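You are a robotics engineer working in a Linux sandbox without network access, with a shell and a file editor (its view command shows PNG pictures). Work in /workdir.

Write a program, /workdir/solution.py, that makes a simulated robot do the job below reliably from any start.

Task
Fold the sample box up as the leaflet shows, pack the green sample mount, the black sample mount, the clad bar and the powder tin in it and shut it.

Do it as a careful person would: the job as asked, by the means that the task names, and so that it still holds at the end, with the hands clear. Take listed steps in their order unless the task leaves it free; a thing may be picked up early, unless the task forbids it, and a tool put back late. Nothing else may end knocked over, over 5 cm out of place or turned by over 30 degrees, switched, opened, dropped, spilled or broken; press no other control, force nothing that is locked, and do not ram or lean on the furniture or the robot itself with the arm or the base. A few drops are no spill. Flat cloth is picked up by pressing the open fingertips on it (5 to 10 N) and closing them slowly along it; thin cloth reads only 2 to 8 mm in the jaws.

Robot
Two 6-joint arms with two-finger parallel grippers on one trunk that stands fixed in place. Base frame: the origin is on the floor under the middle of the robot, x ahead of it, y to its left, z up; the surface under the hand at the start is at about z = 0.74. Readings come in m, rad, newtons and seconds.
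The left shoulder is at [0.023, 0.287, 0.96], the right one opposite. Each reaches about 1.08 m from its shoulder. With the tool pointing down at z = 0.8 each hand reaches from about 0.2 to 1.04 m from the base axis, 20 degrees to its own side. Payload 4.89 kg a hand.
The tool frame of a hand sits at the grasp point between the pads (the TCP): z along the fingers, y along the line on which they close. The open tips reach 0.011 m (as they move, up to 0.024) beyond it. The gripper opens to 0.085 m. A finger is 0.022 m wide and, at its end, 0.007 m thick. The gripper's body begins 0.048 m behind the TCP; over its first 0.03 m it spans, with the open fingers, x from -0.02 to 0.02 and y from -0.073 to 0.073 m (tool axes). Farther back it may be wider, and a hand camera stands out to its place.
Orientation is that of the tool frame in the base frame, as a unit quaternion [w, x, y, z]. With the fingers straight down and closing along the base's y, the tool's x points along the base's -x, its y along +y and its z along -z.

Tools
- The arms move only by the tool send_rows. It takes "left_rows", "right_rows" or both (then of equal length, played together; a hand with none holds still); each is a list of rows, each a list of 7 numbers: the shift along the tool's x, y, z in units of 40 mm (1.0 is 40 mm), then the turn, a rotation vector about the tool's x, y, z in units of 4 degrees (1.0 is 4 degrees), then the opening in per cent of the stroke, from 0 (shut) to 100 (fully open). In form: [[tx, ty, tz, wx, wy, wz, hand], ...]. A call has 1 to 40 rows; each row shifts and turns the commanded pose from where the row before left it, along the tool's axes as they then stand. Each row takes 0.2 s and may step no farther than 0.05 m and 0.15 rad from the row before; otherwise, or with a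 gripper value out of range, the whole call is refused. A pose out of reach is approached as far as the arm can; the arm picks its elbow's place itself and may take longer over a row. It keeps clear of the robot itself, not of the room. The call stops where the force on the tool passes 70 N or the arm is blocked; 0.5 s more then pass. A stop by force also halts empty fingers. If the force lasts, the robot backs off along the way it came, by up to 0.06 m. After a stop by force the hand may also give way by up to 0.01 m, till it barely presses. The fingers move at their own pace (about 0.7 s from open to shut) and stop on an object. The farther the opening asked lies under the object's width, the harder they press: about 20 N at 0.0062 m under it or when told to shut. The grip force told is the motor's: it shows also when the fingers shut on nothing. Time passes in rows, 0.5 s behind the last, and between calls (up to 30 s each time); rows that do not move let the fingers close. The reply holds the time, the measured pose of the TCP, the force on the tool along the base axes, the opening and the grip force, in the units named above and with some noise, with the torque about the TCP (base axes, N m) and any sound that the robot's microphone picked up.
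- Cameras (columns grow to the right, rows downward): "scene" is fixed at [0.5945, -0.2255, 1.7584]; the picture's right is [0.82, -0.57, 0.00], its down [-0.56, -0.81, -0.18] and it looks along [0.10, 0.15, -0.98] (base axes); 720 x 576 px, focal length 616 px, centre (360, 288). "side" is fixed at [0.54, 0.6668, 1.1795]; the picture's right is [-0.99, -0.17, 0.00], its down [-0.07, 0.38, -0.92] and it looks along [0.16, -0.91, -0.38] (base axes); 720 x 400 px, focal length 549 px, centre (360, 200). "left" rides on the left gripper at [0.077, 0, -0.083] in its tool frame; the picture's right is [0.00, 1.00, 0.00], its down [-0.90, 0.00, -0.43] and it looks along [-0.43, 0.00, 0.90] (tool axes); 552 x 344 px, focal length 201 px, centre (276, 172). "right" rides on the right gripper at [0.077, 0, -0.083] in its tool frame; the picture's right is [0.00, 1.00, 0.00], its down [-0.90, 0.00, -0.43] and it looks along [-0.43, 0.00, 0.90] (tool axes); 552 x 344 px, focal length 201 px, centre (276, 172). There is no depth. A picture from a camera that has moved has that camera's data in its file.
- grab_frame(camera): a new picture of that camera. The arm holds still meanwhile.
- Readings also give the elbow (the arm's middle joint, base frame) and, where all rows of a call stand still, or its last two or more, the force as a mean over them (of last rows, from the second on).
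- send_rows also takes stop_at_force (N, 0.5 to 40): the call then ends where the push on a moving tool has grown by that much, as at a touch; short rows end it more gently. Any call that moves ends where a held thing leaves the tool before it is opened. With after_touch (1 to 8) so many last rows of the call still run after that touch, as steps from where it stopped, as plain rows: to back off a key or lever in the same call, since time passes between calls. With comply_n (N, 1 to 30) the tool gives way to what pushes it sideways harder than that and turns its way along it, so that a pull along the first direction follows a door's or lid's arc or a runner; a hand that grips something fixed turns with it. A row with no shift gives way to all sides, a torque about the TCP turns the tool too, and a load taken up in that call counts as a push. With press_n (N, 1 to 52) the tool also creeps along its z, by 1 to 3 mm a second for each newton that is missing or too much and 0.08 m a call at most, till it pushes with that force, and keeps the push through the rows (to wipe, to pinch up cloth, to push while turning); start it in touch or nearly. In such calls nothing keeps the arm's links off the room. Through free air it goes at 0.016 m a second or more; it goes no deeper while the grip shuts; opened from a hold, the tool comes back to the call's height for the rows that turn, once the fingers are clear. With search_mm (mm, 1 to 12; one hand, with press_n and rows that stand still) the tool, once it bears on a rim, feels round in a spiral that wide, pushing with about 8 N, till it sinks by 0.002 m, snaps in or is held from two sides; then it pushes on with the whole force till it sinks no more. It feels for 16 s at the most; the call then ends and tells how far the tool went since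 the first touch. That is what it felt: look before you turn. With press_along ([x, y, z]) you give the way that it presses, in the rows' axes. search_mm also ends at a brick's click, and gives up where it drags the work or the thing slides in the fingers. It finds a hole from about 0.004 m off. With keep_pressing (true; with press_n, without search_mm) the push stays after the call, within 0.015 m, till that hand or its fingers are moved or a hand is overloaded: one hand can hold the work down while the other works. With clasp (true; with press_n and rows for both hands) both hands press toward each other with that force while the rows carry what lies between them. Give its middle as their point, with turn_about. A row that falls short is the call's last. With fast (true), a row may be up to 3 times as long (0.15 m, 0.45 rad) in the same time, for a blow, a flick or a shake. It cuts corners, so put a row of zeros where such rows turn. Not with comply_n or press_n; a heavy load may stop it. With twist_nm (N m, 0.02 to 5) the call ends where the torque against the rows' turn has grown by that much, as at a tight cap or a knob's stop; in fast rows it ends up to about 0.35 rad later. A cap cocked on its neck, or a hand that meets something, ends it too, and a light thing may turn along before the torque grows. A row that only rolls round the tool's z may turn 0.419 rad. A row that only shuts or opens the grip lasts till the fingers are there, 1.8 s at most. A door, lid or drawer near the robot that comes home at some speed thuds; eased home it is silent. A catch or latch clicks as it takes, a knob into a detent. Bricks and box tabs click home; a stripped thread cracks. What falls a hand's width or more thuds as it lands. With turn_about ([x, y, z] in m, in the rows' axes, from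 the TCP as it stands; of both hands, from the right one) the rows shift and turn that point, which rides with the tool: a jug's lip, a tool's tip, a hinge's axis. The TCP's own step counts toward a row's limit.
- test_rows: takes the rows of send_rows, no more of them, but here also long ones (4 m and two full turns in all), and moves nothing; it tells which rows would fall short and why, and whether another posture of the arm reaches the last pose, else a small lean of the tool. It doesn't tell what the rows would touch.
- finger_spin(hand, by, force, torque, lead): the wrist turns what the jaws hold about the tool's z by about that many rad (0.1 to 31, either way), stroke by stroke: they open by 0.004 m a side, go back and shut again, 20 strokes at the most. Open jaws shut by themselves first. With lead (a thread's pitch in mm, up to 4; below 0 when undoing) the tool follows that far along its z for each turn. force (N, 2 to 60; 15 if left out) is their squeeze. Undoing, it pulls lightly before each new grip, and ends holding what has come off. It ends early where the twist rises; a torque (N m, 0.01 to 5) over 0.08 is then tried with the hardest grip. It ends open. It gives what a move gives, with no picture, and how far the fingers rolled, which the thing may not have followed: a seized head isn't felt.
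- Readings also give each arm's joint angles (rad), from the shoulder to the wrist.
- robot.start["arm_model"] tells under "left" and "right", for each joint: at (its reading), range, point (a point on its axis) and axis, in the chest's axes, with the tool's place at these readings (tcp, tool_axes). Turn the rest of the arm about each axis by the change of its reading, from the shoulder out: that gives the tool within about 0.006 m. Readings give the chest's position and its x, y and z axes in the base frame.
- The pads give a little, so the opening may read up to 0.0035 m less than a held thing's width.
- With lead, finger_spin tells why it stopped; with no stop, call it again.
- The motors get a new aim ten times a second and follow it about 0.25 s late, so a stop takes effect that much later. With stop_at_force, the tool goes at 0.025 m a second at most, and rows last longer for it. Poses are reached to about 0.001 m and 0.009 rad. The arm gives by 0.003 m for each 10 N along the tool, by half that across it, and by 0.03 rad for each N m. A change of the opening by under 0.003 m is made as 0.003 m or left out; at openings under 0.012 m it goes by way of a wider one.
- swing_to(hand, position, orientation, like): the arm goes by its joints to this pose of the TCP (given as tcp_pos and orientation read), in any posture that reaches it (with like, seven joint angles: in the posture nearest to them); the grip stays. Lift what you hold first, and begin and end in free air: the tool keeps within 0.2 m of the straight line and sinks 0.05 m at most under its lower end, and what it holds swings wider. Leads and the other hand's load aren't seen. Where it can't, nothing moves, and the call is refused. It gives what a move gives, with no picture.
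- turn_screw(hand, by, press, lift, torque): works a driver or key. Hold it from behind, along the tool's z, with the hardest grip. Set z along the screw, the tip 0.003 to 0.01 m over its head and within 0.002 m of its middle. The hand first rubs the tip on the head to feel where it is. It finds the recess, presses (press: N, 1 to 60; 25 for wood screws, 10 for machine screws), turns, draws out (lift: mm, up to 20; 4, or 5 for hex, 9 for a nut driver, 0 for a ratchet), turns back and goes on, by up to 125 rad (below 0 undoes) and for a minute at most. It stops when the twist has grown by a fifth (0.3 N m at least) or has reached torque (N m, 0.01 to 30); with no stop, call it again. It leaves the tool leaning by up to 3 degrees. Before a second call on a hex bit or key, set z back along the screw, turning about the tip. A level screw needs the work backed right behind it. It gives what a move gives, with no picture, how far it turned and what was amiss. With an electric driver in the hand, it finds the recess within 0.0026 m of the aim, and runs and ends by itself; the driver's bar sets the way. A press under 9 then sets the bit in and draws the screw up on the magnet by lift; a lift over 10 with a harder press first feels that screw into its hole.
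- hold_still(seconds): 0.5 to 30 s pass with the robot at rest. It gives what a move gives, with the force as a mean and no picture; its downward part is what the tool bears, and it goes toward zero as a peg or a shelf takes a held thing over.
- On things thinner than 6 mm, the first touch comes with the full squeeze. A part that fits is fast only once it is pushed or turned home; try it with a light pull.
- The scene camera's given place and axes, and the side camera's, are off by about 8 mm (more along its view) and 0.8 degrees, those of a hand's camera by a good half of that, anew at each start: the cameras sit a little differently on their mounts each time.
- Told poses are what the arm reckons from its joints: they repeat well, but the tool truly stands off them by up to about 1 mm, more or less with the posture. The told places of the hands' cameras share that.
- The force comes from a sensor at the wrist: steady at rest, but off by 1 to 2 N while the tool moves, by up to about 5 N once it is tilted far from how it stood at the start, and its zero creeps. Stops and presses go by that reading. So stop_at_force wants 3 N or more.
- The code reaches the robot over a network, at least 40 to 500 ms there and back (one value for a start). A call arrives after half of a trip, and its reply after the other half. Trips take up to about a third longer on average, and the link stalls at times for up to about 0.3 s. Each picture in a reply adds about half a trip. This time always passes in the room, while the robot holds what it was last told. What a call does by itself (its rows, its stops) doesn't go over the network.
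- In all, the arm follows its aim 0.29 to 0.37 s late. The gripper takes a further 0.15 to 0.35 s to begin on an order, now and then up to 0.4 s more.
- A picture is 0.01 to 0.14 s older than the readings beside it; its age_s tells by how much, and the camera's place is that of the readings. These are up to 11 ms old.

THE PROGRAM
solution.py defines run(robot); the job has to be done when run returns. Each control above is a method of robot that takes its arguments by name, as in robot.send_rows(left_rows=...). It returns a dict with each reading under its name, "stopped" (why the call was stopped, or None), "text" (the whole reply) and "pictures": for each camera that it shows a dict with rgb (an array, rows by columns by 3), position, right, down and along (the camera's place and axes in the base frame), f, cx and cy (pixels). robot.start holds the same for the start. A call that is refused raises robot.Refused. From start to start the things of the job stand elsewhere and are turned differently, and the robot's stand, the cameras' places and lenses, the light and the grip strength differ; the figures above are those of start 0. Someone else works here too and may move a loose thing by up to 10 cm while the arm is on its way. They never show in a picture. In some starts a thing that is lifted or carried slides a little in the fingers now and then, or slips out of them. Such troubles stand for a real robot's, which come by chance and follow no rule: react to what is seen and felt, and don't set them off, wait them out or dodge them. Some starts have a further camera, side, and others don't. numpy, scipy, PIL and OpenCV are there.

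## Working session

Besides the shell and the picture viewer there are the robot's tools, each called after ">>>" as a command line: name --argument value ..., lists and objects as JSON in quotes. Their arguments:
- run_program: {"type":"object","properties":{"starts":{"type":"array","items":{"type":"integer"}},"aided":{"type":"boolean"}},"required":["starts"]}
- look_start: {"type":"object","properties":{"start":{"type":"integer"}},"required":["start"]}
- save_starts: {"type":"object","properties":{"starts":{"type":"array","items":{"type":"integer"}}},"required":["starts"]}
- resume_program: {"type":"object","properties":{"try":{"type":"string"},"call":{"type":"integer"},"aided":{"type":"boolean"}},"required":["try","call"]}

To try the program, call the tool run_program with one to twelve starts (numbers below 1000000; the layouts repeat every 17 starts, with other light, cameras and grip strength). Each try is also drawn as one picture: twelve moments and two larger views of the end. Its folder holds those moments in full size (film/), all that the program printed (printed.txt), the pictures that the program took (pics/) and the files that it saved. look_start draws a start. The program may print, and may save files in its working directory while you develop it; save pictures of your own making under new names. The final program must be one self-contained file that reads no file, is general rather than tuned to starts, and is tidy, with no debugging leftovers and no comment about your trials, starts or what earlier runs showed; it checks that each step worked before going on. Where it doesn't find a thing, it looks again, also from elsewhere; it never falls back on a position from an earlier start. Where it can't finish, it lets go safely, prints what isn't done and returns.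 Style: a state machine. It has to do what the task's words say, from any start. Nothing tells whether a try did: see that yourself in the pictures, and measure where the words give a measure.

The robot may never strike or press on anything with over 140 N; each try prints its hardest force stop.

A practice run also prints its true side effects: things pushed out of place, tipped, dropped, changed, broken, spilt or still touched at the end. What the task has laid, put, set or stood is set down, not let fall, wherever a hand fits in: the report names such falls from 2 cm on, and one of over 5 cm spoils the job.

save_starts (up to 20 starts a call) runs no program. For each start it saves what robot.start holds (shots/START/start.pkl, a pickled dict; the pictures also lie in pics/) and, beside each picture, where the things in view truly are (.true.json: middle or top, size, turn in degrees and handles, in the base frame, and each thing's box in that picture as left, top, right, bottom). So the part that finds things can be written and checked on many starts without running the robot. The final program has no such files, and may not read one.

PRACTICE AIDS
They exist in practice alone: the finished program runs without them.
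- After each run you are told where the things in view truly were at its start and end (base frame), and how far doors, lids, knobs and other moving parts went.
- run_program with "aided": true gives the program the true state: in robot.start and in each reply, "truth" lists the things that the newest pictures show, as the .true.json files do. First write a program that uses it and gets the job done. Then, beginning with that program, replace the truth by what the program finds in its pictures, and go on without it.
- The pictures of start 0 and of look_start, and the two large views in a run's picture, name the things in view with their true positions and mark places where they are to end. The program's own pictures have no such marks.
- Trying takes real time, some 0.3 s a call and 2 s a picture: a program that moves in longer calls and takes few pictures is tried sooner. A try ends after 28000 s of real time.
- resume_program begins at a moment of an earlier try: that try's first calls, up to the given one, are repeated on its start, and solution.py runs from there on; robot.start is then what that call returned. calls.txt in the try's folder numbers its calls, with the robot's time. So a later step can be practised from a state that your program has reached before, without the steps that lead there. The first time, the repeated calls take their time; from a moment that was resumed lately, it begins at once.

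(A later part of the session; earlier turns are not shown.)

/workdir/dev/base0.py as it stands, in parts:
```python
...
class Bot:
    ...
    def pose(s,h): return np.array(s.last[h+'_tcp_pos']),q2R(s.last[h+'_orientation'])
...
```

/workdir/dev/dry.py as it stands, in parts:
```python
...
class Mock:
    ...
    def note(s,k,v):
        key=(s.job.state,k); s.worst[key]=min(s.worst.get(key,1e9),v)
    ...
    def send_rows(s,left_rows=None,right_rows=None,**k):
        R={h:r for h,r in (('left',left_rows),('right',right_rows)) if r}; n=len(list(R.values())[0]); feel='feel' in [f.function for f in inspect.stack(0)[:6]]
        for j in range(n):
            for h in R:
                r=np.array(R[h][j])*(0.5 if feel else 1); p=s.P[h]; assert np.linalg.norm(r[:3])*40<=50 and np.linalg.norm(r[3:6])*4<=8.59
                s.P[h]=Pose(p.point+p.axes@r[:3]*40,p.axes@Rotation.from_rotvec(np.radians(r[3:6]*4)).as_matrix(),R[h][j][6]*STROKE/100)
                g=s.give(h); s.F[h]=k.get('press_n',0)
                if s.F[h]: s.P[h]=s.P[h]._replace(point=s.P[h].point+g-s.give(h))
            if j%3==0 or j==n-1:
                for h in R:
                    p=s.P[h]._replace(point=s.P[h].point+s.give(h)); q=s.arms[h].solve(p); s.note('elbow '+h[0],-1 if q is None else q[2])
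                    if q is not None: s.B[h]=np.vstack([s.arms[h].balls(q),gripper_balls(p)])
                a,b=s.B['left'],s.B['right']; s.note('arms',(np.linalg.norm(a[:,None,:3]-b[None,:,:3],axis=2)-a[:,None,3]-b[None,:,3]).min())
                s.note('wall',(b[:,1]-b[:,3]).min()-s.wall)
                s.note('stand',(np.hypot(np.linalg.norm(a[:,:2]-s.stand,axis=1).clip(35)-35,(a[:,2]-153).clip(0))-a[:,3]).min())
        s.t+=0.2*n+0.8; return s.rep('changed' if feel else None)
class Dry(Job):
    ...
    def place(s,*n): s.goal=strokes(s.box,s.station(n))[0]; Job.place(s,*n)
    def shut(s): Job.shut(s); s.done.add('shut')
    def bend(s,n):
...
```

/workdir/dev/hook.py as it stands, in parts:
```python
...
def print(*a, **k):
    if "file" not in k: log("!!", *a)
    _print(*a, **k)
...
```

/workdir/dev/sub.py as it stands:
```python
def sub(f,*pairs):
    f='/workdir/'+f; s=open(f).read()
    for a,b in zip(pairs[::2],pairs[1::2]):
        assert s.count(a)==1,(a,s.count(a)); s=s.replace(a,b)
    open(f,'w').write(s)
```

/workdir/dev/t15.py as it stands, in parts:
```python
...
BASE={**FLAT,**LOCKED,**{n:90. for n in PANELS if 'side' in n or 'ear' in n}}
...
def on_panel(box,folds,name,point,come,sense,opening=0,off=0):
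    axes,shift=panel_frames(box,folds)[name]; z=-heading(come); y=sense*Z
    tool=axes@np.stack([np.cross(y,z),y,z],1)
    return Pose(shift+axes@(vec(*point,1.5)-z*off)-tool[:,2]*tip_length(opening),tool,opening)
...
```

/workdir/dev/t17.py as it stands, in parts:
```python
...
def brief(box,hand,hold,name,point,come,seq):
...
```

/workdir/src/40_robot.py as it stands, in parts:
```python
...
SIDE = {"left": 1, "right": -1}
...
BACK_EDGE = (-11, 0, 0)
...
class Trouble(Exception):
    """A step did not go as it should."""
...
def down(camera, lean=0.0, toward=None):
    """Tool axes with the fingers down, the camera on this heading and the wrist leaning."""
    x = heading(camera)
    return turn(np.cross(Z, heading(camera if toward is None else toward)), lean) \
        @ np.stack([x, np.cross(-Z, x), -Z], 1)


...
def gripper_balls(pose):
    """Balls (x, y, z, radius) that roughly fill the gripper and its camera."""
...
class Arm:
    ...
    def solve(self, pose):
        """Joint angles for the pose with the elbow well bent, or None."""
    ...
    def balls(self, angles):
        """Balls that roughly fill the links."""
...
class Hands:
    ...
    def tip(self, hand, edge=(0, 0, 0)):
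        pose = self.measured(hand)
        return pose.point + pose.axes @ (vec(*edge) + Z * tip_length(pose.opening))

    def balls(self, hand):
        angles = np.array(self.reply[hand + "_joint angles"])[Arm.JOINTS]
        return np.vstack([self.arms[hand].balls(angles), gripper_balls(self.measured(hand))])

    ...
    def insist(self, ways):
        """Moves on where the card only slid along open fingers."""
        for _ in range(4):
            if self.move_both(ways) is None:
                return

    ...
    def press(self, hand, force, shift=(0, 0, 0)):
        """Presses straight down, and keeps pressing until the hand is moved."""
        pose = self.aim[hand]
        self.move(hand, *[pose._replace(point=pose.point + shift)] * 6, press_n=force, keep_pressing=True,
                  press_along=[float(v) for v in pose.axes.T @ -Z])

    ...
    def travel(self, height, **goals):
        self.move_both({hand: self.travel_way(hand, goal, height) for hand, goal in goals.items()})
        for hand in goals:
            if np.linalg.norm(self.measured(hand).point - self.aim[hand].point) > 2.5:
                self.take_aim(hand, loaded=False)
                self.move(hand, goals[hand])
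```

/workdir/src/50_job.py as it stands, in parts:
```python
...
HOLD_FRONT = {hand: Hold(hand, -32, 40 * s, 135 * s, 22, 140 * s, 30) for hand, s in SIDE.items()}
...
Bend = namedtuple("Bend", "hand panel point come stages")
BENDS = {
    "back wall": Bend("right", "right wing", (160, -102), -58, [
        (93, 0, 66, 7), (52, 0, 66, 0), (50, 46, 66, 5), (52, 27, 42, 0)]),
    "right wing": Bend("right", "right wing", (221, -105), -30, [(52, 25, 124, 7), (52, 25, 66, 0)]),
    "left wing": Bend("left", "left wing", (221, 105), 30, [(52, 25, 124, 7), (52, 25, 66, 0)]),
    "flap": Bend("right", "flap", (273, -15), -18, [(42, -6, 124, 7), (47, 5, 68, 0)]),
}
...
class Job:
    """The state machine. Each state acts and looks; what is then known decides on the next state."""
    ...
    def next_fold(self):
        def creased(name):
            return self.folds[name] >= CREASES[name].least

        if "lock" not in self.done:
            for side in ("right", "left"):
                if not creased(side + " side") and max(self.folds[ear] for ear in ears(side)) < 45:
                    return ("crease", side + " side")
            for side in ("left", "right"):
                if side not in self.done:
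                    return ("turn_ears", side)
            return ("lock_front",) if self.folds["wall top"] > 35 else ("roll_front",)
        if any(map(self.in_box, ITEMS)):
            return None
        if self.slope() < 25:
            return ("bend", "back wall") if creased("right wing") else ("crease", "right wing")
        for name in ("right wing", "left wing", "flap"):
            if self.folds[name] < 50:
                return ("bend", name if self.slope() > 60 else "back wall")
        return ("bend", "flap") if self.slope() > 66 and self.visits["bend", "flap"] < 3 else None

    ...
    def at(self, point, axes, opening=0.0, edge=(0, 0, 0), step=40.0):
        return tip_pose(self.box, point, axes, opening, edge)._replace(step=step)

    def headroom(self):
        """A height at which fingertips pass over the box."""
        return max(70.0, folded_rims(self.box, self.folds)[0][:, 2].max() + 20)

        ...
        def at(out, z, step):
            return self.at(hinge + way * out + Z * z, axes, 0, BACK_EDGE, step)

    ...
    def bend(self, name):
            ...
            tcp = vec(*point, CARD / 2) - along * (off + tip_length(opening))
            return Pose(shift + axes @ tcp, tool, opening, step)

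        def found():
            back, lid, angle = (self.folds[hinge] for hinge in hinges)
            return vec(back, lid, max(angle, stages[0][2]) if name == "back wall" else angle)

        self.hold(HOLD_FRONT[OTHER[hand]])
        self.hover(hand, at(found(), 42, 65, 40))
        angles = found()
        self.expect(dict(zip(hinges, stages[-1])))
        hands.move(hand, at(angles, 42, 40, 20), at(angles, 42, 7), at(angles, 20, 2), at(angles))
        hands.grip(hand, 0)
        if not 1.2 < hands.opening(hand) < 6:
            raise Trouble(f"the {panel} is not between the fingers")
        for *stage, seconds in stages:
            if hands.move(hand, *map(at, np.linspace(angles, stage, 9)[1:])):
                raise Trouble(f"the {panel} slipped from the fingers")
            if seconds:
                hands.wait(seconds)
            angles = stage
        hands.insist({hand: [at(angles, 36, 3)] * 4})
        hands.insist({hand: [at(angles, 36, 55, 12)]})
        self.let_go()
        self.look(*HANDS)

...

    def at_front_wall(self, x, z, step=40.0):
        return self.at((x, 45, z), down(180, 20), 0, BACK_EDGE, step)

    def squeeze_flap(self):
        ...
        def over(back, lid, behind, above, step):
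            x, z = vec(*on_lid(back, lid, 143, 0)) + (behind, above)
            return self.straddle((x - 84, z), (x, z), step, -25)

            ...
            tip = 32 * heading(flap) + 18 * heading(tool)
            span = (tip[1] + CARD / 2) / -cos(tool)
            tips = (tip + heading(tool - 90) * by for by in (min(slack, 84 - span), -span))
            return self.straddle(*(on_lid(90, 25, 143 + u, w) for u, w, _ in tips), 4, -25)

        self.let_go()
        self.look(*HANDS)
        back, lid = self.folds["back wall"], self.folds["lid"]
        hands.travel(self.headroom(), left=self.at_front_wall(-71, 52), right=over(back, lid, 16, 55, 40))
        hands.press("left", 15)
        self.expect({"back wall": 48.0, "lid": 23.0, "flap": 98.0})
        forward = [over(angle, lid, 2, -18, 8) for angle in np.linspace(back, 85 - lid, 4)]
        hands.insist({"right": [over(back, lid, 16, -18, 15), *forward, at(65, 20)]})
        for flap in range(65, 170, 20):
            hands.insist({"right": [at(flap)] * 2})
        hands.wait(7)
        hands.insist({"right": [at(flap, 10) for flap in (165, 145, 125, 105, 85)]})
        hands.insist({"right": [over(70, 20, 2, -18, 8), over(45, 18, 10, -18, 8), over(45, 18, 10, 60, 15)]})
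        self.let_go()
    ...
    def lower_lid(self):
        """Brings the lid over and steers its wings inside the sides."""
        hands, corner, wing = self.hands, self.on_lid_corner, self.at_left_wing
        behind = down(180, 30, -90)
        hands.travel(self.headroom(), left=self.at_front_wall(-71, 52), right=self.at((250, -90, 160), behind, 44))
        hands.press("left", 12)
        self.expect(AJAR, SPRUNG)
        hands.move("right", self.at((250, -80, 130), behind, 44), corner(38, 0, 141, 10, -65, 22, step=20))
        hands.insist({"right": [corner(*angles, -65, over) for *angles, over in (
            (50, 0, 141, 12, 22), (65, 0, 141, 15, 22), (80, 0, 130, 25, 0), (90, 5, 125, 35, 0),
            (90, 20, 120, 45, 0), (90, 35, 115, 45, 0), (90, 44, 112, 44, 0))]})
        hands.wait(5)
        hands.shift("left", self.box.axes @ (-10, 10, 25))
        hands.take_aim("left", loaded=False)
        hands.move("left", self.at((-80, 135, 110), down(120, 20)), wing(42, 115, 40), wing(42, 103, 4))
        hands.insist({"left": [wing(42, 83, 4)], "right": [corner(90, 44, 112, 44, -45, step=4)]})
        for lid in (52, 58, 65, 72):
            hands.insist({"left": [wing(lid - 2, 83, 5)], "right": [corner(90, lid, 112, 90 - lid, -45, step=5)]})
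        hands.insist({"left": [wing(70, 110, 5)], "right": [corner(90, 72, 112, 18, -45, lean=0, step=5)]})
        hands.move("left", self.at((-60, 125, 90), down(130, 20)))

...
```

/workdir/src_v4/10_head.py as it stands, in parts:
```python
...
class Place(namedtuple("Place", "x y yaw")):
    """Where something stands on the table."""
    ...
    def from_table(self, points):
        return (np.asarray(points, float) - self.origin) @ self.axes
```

```bash
cd /workdir && cat > /tmp/a.py <<'E'
exec(open('/workdir/dev/t17.py').read().split("if __name__")[0])
for box in (Place(612,-165,5),Place(612,-200,10),Place(515,-165,0)):
    print(box)
    for point,come,w in (((160,-102),-58,66),((155,-102),-61,66),((150,-101),-61,66),((150,-101),-58,70),((145,-100),-56,70)):
        print(point,come,w,brief(box,'right',HOLD_FRONT['left'],'right wing',point,come,[((0,0,w),42,48),((0,0,w),0,0),((93,0,w),0,0),((50,46,w),0,0),((52,27,62),36,50)]))
for box in (Place(612,-165,5),Place(612,-200,10),Place(515,-165,0)):
    print('rw',brief(box,'right',HOLD_FRONT['left'],'right wing',(221,-105),-30,[((46,24,39),42,65),((44,20,39),42,50),((46,24,39),0,0),((52,25,124),0,0),((52,25,66),36,55)]))
    print('lw',brief(box,'left',HOLD_FRONT['right'],'left wing',(221,105),30,[((46,24,0),42,65),((44,20,0),42,50),((46,24,0),0,0),((52,25,124),0,0),((52,25,66),36,55)]))
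    print('fl',brief(box,'right',HOLD_FRONT['left'],'flap',(273,-15),-18,[((46,24,0),42,65),((44,20,0),42,50),((46,24,0),0,0),((42,-6,124),0,0),((47,5,68),36,55)]))
E
python3 /tmp/a.py
```

```text
Place(x=612, y=-165, yaw=5)
(160, -102) -58 66 e0.20 w79 o143 c56 z38 | e0.56 w91 o152 c11 z10 | e2.27 w62 o96 c11 z49 | e2.18 w61 o104 c11 z32 | e2.21 w41 o134 c56 z103
(155, -102) -61 66 e0.50 w75 o161 c57 z40 | e0.72 w88 o166 c11 z10 | e2.25 w58 o93 c11 z37 | e2.16 w58 o102 c11 z20 | e2.23 w37 o132 c58 z91
(150, -101) -61 66 e0.55 w75 o165 c57 z39 | e0.75 w88 o169 c10 z9 | e2.25 w59 o92 c10 z32 | e2.16 w58 o101 c10 z15 | e2.23 w37 o130 c54 z86
(150, -101) -58 70 e0.38 w95 o144 c55 z40 | e0.65 w105 o154 c10 z9 | e2.26 w74 o88 c10 z39 | e2.17 w74 o97 c10 z22 | e2.21 w41 o131 c55 z93
(145, -100) -56 70 e0.29 w97 o138 c53 z38 | e0.61 w107 o149 c9 z8 | e2.25 w76 o88 c9 z39 | e2.17 w76 o97 c9 z22 | e2.20 w44 o130 c53 z90
Place(x=612, y=-200, yaw=10)
(160, -102) -58 66   UNREACH         | e0.43 w85 o101 c11 z10 | e2.25 w27 o96 c11 z49 | e2.16 w26 o104 c11 z32 | e2.17 w10 o134 c56 z103
(155, -102) -61 66 e0.32 w69 o107 c57 z40 | e0.62 w80 o118 c11 z10 | e2.24 w23 o93 c11 z37 | e2.15 w22 o102 c11 z20 | e2.19 w6 o132 c58 z91
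(150, -101) -61 66 e0.40 w69 o112 c57 z39 | e0.66 w80 o121 c10 z9 | e2.23 w23 o92 c10 z32 | e2.14 w23 o101 c10 z15 | e2.19 w6 o130 c54 z86
(150, -101) -58 70 e0.13 w90 o91 c55 z40 | e0.56 w98 o106 c10 z9 | e2.25 w37 o88 c10 z39 | e2.16 w37 o97 c10 z22 | e2.17 w10 o131 c55 z93
(145, -100) -56 70   UNREACH         | e0.52 w100 o101 c9 z8 | e2.24 w40 o88 c9 z39 | e2.16 w40 o97 c9 z22 | e2.16 w13 o130 c53 z90
Place(x=515, y=-165, yaw=0)
(160, -102) -58 66 e1.10 w54 o197 c56 z38 | e1.22 w68 o196 c11 z10 | e2.56 w57 o96 c11 z49 | e2.47 w56 o104 c11 z32 | e2.53 w55 o134 c56 z103
(155, -102) -61 66 e1.20 w52 o205 c57 z40 | e1.31 w66 o203 c11 z10 | e2.54 w47 o93 c11 z37 | e2.45 w48 o102 c11 z19 | e2.56 w53 o132 c58 z91
(150, -101) -61 66 e1.22 w52 o206 c57 z39 | e1.33 w67 o204 c10 z9 | e2.53 w46 o92 c10 z32 | e2.44 w48 o101 c10 z14 | e2.56 w53 o130 c54 z86
(150, -101) -58 70 e1.14 w71 o198 c55 z40 | e1.26 w83 o197 c10 z9 | e2.54 w70 o88 c10 z39 | e2.45 w71 o97 c10 z22 | e2.54 w56 o131 c55 z93
(145, -100) -56 70 e1.12 w72 o195 c53 z38 | e1.24 w84 o194 c9 z8 | e2.54 w75 o88 c9 z39 | e2.45 w75 o97 c9 z22 | e2.52 w58 o130 c53 z90
rw e1.38 w44 o225 c53 z162 | e1.23 w51 o229 c42 z162 | e1.45 w65 o204 c10 z129 | e1.61 w167 o77 c6 z135 | e1.74 w96 o176 c43 z162
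lw e0.90 w571 o258 c53 z162 | e0.71 w565 o257 c43 z148 | e0.98 w539 o224 c14 z124 | e0.84 w388 o85 c6 z135 | e1.39 w494 o176 c44 z162
fl e0.50 w136 o191 c78 z162 |   UNREACH         | e0.79 w143 o203 c13 z162 | e1.79 w138 o64 c-2 z39 | e1.73 w127 o150 c68 z162
rw e1.30 w26 o225 c53 z162 | e1.15 w36 o229 c42 z162 | e1.39 w46 o204 c10 z129 | e1.65 w156 o61 c6 z135 | e1.71 w70 o176 c43 z162
lw e1.01 w547 o258 c53 z162 | e0.85 w541 o257 c43 z148 | e1.06 w515 o224 c14 z124 | e0.70 w357 o84 c6 z135 | e1.35 w463 o176 c44 z162
fl e0.44 w131 o149 c78 z162 |   UNREACH         | e0.76 w137 o175 c13 z162 | e1.80 w111 o56 c-1 z41 | e1.73 w107 o137 c68 z162
rw e1.76 w38 o225 c53 z162 | e1.64 w41 o229 c42 z162 | e1.83 w57 o204 c10 z129 | e1.89 w157 o84 c6 z135 | e2.05 w95 o176 c43 z162
lw e1.18 w560 o258 c53 z162 | e1.04 w552 o257 c43 z148 | e1.25 w527 o224 c14 z124 | e1.16 w384 o84 c6 z135 | e1.61 w490 o176 c44 z162
fl e1.14 w126 o233 c78 z162 | e0.98 w127 o214 c64 z162 | e1.30 w132 o203 c13 z162 | e2.08 w142 o69 c-2 z39 | e2.04 w126 o158 c68 z162
```

```bash
cd /workdir && cat > /tmp/a.py <<'E'
exec(open('/workdir/dev/t17.py').read().split("if __name__")[0])
for box in (Place(612,-165,5),Place(612,-200,10),Place(515,-165,0)):
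    print(box)
    print('bw',brief(box,'right',HOLD_FRONT['left'],'right wing',(160,-102),-60,[((0,0,68),42,45),((0,0,68),0,0),((93,0,68),0,0),((44,54,68),0,0),((48,30,66),36,45)]))
    print('rw',brief(box,'right',HOLD_FRONT['left'],'right wing',(221,-105),-30,[((46,29,39),42,50),((44,24,39),42,50),((46,29,39),0,0),((48,29,124),0,0),((48,29,66),36,50)]))
    print('lw',brief(box,'left',HOLD_FRONT['right'],'left wing',(221,105),30,[((46,29,0),42,50),((44,24,0),42,50),((46,29,0),0,0),((48,29,124),0,0),((48,29,66),36,50)]))
    for come,pt in ((-18,(273,-15)),(-28,(274,-30))):
      print('fl',brief(box,'right',HOLD_FRONT['left'],'flap',pt,come,[((46,29,0),42,45),((44,24,0),42,45),((44,20,0),42,45),((44,20,0),0,0),((42,-6,124),0,0),((47,5,68),36,55)]))
E
python3 /tmp/a.py
```

```text
Place(x=612, y=-165, yaw=5)
bw e0.41 w85 o151 c55 z38 | e0.65 w96 o157 c11 z10 | e2.26 w65 o92 c11 z44 | e2.16 w65 o99 c11 z15 | e2.22 w53 o124 c53 z98
rw e1.53 w47 o208 c42 z162 | e1.34 w50 o221 c42 z162 | e1.57 w63 o193 c10 z131 | e1.61 w167 o77 c6 z134 | e1.73 w97 o175 c41 z162
lw e1.07 w562 o238 c43 z162 | e0.85 w564 o250 c43 z153 | e1.10 w538 o217 c14 z127 | e0.84 w388 o86 c6 z134 | e1.38 w493 o175 c41 z162
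fl e0.86 w136 o205 c60 z162 | e0.47 w139 o177 c60 z162 |   UNREACH         | e0.46 w145 o156 c13 z162 | e1.79 w138 o64 c-2 z39 | e1.73 w127 o150 c68 z162
fl e0.94 w95 o214 c57 z162 | e0.61 w98 o205 c57 z162 | e0.32 w100 o168 c57 z162 | e0.60 w117 o185 c12 z162 | e1.77 w93 o118 c7 z35 | e1.74 w79 o192 c64 z162
Place(x=612, y=-200, yaw=10)
bw e0.19 w80 o96 c55 z38 | e0.54 w89 o108 c11 z10 | e2.25 w29 o92 c11 z44 | e2.15 w28 o99 c11 z19 | e2.18 w21 o124 c53 z98
rw e1.46 w27 o208 c42 z162 | e1.27 w32 o221 c42 z162 | e1.51 w43 o193 c10 z131 | e1.65 w156 o61 c6 z134 | e1.70 w72 o175 c41 z162
lw e1.14 w536 o238 c43 z162 | e0.96 w540 o250 c43 z153 | e1.16 w513 o217 c14 z127 | e0.70 w358 o86 c6 z134 | e1.34 w462 o175 c41 z162
fl e0.82 w130 o205 c60 z162 | e0.40 w135 o134 c60 z162 |   UNREACH         | e0.41 w142 o115 c13 z162 | e1.80 w111 o56 c-1 z41 | e1.73 w107 o137 c68 z162
fl e0.86 w82 o210 c57 z162 | e0.49 w89 o156 c57 z162 |   UNREACH         | e0.49 w108 o137 c12 z162 | e1.75 w62 o109 c7 z37 | e1.70 w55 o186 c64 z162
Place(x=515, y=-165, yaw=0)
bw e1.16 w61 o200 c55 z38 | e1.26 w74 o198 c11 z10 | e2.55 w59 o92 c11 z44 | e2.44 w56 o99 c11 z14 | e2.53 w66 o124 c53 z98
rw e1.89 w44 o208 c42 z162 | e1.73 w42 o221 c42 z162 | e1.93 w58 o193 c10 z131 | e1.89 w157 o86 c6 z134 | e2.05 w95 o175 c41 z162
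lw e1.32 w552 o238 c43 z162 | e1.14 w552 o250 c43 z153 | e1.36 w527 o217 c14 z127 | e1.16 w383 o86 c6 z134 | e1.60 w488 o175 c41 z162
fl e1.34 w127 o205 c60 z162 | e1.13 w128 o224 c60 z162 | e1.00 w128 o214 c60 z162 | e1.13 w133 o217 c13 z162 | e2.08 w142 o69 c-2 z39 | e2.04 w126 o158 c68 z162
fl e1.41 w79 o214 c57 z162 | e1.22 w78 o232 c57 z162 | e1.10 w77 o225 c57 z162 | e1.22 w95 o224 c12 z162 | e2.09 w94 o122 c7 z34 | e2.07 w77 o192 c64 z162
```

```bash
cd /workdir && cat > /tmp/a.py <<'E'
exec(open('/workdir/dev/t17.py').read().split("if __name__")[0])
def low(box,hand,name,point,come,seq):
    a=None
    for (b,l,w) in seq:
        folds={**BASE,'back wall':b,'lid':l,name:w}; p=on_panel(box,folds,name,point,come,-SIDE[hand],0,0); a=solve(hand,p,a)
        B=np.vstack([arms[hand].balls(a),gripper_balls(p)]); k=np.argmin(B[:,2]-B[:,3]); print('  ',(b,l,w),box.from_table(B[k,:3]).round(),B[k,3],'z',round(B[k,2]-B[k,3]),a.round(2))
for box in (Place(612,-165,5),Place(515,-165,0)):
    for come in (-58,-60):
        print(come); low(box,'right','right wing',(160,-102),come,[(0,0,68),(45,0,68),(80,0,68),(93,0,68),(50,46,68),(46,50,68),(44,50,68),(42,50,68)])
    low(box,'right','flap',(274,-28),-26,[(46,24,0),(44,10,60),(42,-6,124)])
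E
python3 /tmp/a.py
```

```text
-58
   (0, 0, 68) [167. -97.  16.] 6.5 z 10 [-0.   1.2  0.6  1.2  1.3 -0.3]
   (45, 0, 68) [121. -99.  74.] 6.5 z 67 [-0.1  0.6  1.7  2.4  1.2 -0.4]
   (80, 0, 68) [ -49. -144.  104.] 24.0 z 80 [-0.1  0.6  2.2  3.5  1.1 -0.4]
   (93, 0, 68) [ -69. -144.   73.] 24.0 z 49 [-0.2  0.8  2.3  4.   1.  -0.4]
   (50, 46, 68) [ -43. -144.   56.] 24.0 z 32 [-0.2  0.9  2.2  4.1  1.  -0.3]
   (46, 50, 68) [ -41. -144.   54.] 24.0 z 30 [-0.2  0.9  2.2  4.1  1.  -0.3]
   (44, 50, 68) [ -39. -144.   58.] 24.0 z 34 [-0.2  0.8  2.2  4.   1.  -0.3]
   (42, 50, 68) [ -37. -144.   62.] 24.0 z 38 [-0.1  0.8  2.2  3.9  1.1 -0.4]
-60
   (0, 0, 68) [167. -97.  17.] 6.5 z 10 [-0.   1.2  0.7  1.2  1.3 -0.3]
   (45, 0, 68) [121. -99.  74.] 6.5 z 67 [-0.1  0.6  1.7  2.5  1.2 -0.4]
   (80, 0, 68) [ -50. -144.   99.] 24.0 z 75 [-0.1  0.6  2.2  3.6  1.1 -0.4]
   (93, 0, 68) [ -68. -144.   68.] 24.0 z 44 [-0.2  0.8  2.3  4.1  1.  -0.3]
   (50, 46, 68) [ -43. -144.   51.] 24.0 z 27 [-0.2  0.9  2.2  4.1  1.  -0.3]
   (46, 50, 68) [ -41. -144.   50.] 24.0 z 26 [-0.2  0.9  2.2  4.1  1.  -0.3]
   (44, 50, 68) [ -39. -144.   54.] 24.0 z 30 [-0.2  0.9  2.2  4.1  1.  -0.3]
   (42, 50, 68) [ -37. -144.   58.] 24.0 z 34 [-0.2  0.8  2.2  4.   1.  -0.3]
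   (46, 24, 0) [-560.  -68.  220.] 58.0 z 162 [-0.   0.9  0.8  1.3  1.1 -1.7]
   (44, 10, 60) [178. -35. 160.] 6.5 z 153 [-0.   0.6  1.6  2.6  1.1 -1.7]
   (42, -6, 124) [ -66. -138.   78.] 42.0 z 36 [-0.1  1.   1.8  3.9  1.  -1.6]
-58
   (0, 0, 68) [167. -97.  16.] 6.5 z 10 [-0.1  0.9  1.2  1.5  1.3 -0.3]
   (45, 0, 68) [121. -99.  74.] 6.5 z 67 [-0.1  0.4  2.   2.6  1.2 -0.3]
   (80, 0, 68) [ -49. -144.  104.] 24.0 z 80 [-0.2  0.6  2.5  3.8  1.1 -0.3]
   (93, 0, 68) [ -69. -144.   73.] 24.0 z 49 [-0.2  0.8  2.6  4.3  1.1 -0.3]
   (50, 46, 68) [ -43. -144.   56.] 24.0 z 32 [-0.2  0.9  2.5  4.4  1.1 -0.3]
   (46, 50, 68) [ -41. -144.   54.] 24.0 z 30 [-0.2  0.9  2.5  4.4  1.1 -0.3]
   (44, 50, 68) [ -39. -144.   58.] 24.0 z 34 [-0.2  0.8  2.5  4.3  1.1 -0.3]
   (42, 50, 68) [ -37. -144.   62.] 24.0 z 38 [-0.2  0.8  2.5  4.2  1.1 -0.3]
-60
   (0, 0, 68) [167. -97.  17.] 6.5 z 10 [-0.1  0.9  1.3  1.6  1.3 -0.3]
   (45, 0, 68) [121. -99.  74.] 6.5 z 67 [-0.1  0.4  2.1  2.7  1.2 -0.3]
   (80, 0, 68) [ -50. -144.   99.] 24.0 z 75 [-0.2  0.6  2.5  3.9  1.1 -0.3]
   (93, 0, 68) [ -68. -144.   68.] 24.0 z 44 [-0.2  0.8  2.5  4.4  1.1 -0.3]
   (50, 46, 68) [ -43. -144.   51.] 24.0 z 27 [-0.2  0.9  2.5  4.5  1.1 -0.3]
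   (46, 50, 68) [ -41. -144.   50.] 24.0 z 26 [-0.2  0.9  2.5  4.5  1.1 -0.3]
   (44, 50, 68) [ -39. -144.   54.] 24.0 z 30 [-0.2  0.9  2.5  4.4  1.1 -0.3]
   (42, 50, 68) [ -37. -144.   58.] 24.0 z 34 [-0.2  0.8  2.5  4.3  1.1 -0.3]
   (46, 24, 0) [-450. -117.  220.] 58.0 z 162 [-0.   0.6  1.4  1.6  1.1 -1.6]
   (44, 10, 60) [178. -35. 160.] 6.5 z 153 [-0.   0.4  1.9  2.7  1.1 -1.6]
   (42, -6, 124) [ -64. -142.   77.] 42.0 z 35 [-0.1  0.9  2.1  4.2  1.1 -1.6]
```

```bash
cd /workdir && python3 - <<'E'
exec(open('dev/sub.py').read())
sub('src/50_job.py',
'''(160, -102), -58, [
        (93, 0, 66, 7), (52, 0, 66, 0), (50, 46, 66, 5), (52, 27, 42, 0)]),
    "right wing": Bend("right", "right wing", (221, -105), -30, [(52, 25, 124, 7), (52, 25, 66, 0)]),
    "left wing": Bend("left", "left wing", (221, 105), 30, [(52, 25, 124, 7), (52, 25, 66, 0)]),
    "flap": Bend("right", "flap", (273, -15), -18, [(42, -6, 124, 7), (47, 5, 68, 0)]),''',
'''(160, -102), -60, [
        (93, 0, 68, 7), (52, 0, 68, 0), (45, 50, 68, 5), (48, 27, 64, 0)]),
    "right wing": Bend("right", "right wing", (221, -105), -30, [(49, 27, 124, 7), (49, 27, 66, 0)]),
    "left wing": Bend("left", "left wing", (221, 105), 30, [(49, 27, 124, 7), (49, 27, 66, 0)]),
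    "flap": Bend("right", "flap", (274, -28), -26, [(42, -6, 124, 7), (42, 12, 68, 0)]),''',
'at(found(), 42, 65, 40)','at(found(), 42, 48, 40)',
'at(angles, 42, 40, 20), at(angles, 42, 7)','at(angles, 42, 35, 20), at(angles, 42, 7)',
'at(angles, 36, 55, 12)','at(angles, 36, 48, 12)',
'step, -25)','step, -40)','4, -25)','4, -40)')
sub('dev/dry.py',"s.note('arms',(np.linalg.norm(a[:,None,:3]-b[None,:,:3],axis=2)-a[:,None,3]-b[None,:,3]).min())",
"D=(np.linalg.norm(a[:,None,:3]-b[None,:,:3],axis=2)-a[:,None,3]-b[None,:,3]); ii,jj=np.unravel_index(D.argmin(),D.shape)\n                if D.min()<8 and 'V' in os.environ: print(s.job.state,round(D.min()),ii-len(a),jj-len(b),s.job.box.from_table(a[ii,:3]).round(),s.job.box.from_table(b[jj,:3]).round())\n                s.note('arms',D.min())")
E
(V=1 python3 dev/dry.py 3 > /tmp/d3.txt &); python3 dev/dry.py 0 | cut -c1-300; sleep 5; cut -c1-300 /tmp/d3.txt
```

```text
The box is folded, packed and shut.
0 (np.float64(500.0),) 722 s 9 place bend back wall bend left wing bend flap [l 40 -180 0>573,-118] [l 40 -180 0>626,-113] [r 28 91 0>634,-181] [r 47 -180 0>580,-184] squeeze_flap
     {'roll_front/arms': 1, 'bend back wall/elbow r': 0.46, 'squeeze_flap/arms': 14, 'shut/arms': 6}
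roll_front 6 -1 -11 [-11.  63.  93.] [-40.  34. 106.]
roll_front 2 -1 -10 [-11.  63.  93.] [-41.  46. 111.]
roll_front 2 -1 -10 [-11.  63.  93.] [-44.  46. 103.]
roll_front 1 -1 -10 [-11.  63.  93.] [-44.  46.  97.]
roll_front 1 -1 -10 [-11.  63.  93.] [-42.  46. 106.]
squeeze_flap 5 -26 -31 [-181.   45.  322.] [-173.  -42.  336.]
squeeze_flap 4 -26 -31 [-181.   45.  322.] [-176.  -42.  336.]
shut 6 -1 -22 [-130.   -1.  133.] [-119.  -45.  150.]
shut 8 -1 -22 [-130.   -1.  133.] [-119.  -45.  154.]
The box is folded, packed and shut.
3 (np.float64(550.0),) 782 s 12 park black [l 40 -180 0>683,26] place place bend back wall bend left wing bend flap place [l 40 -180 0>623,-153] [l 40 -180 0>676,-148] [r 28 -129 0>684,-216] [r 47 -180 0>630,-219] squeeze_flap
     {'roll_front/arms': 1, 'bend back wall/elbow r': 0.49, 'squeeze_flap/arms': 4, 'shut/arms': 6}
```

```bash
cd /workdir && python3 - <<'E'
exec(open('dev/sub.py').read())
sub('src/50_job.py',
'''            if self.folds[name] < 50:
''','''            if name not in self.done or self.folds[name] < 50:
''',
'''        hands.insist({hand: [at(angles, 36, 48, 12)]})
''','''        hands.insist({hand: [at(angles, 36, 48, 12)]})
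        self.done.add(name)
''',
'''    def at_front_wall(self, x, z, step=40.0):
        return self.at((x, 45, z), down(180, 20), 0, BACK_EDGE, step)
''','''    def at_front_wall(self, x, z, step=40.0, y=45.0):
        return self.at((x, y, z), down(180, 20), 0, BACK_EDGE, step)

    def hold_front_wall(self, right):
        """Pins the box by its front wall with the left hand, and brings the right to this pose."""
        self.hands.travel(self.headroom(), left=self.at_front_wall(-71, 52, y=58), right=right)
        self.hands.press("left", 14)
        if not 34 < self.hands.tip("left")[2] < 45:
            raise Trouble("the front wall is not under the finger")
''',
'''        hands.travel(self.headroom(), left=self.at_front_wall(-71, 52), right=over(back, lid, 16, 55, 40))
        hands.press("left", 15)
''','''        self.hold_front_wall(over(back, lid, 16, 55, 40))
''',
'''        hands.travel(self.headroom(), left=self.at_front_wall(-71, 52), right=self.at((250, -90, 160), behind, 44))
        hands.press("left", 12)
''','''        self.hold_front_wall(self.at((250, -90, 160), behind, 44))
''')
sub('dev/dry.py',"    def shut(s):","    def hold_front_wall(s,r):\n        try: Job.hold_front_wall(s,r)\n        except Trouble: pass\n    def shut(s):")
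E
python3 dev/dry.py 3 | cut -c1-300; python3 dev/build.py
```

```text
The box is folded, packed and shut.
3 (np.float64(550.0),) 822 s 10 park black [l 40 -180 0>683,26] place place bend back wall bend right wing bend left wing bend flap place [l 40 -180 0>623,-153] [l 40 -180 0>676,-148] [r 28 -129 0>684,-216] [r 47 -180 0>630,-219] squeeze_flap
     {'roll_front/arms': 1, 'bend back wall/elbow r': 0.49, 'shut/arms': 6}
```

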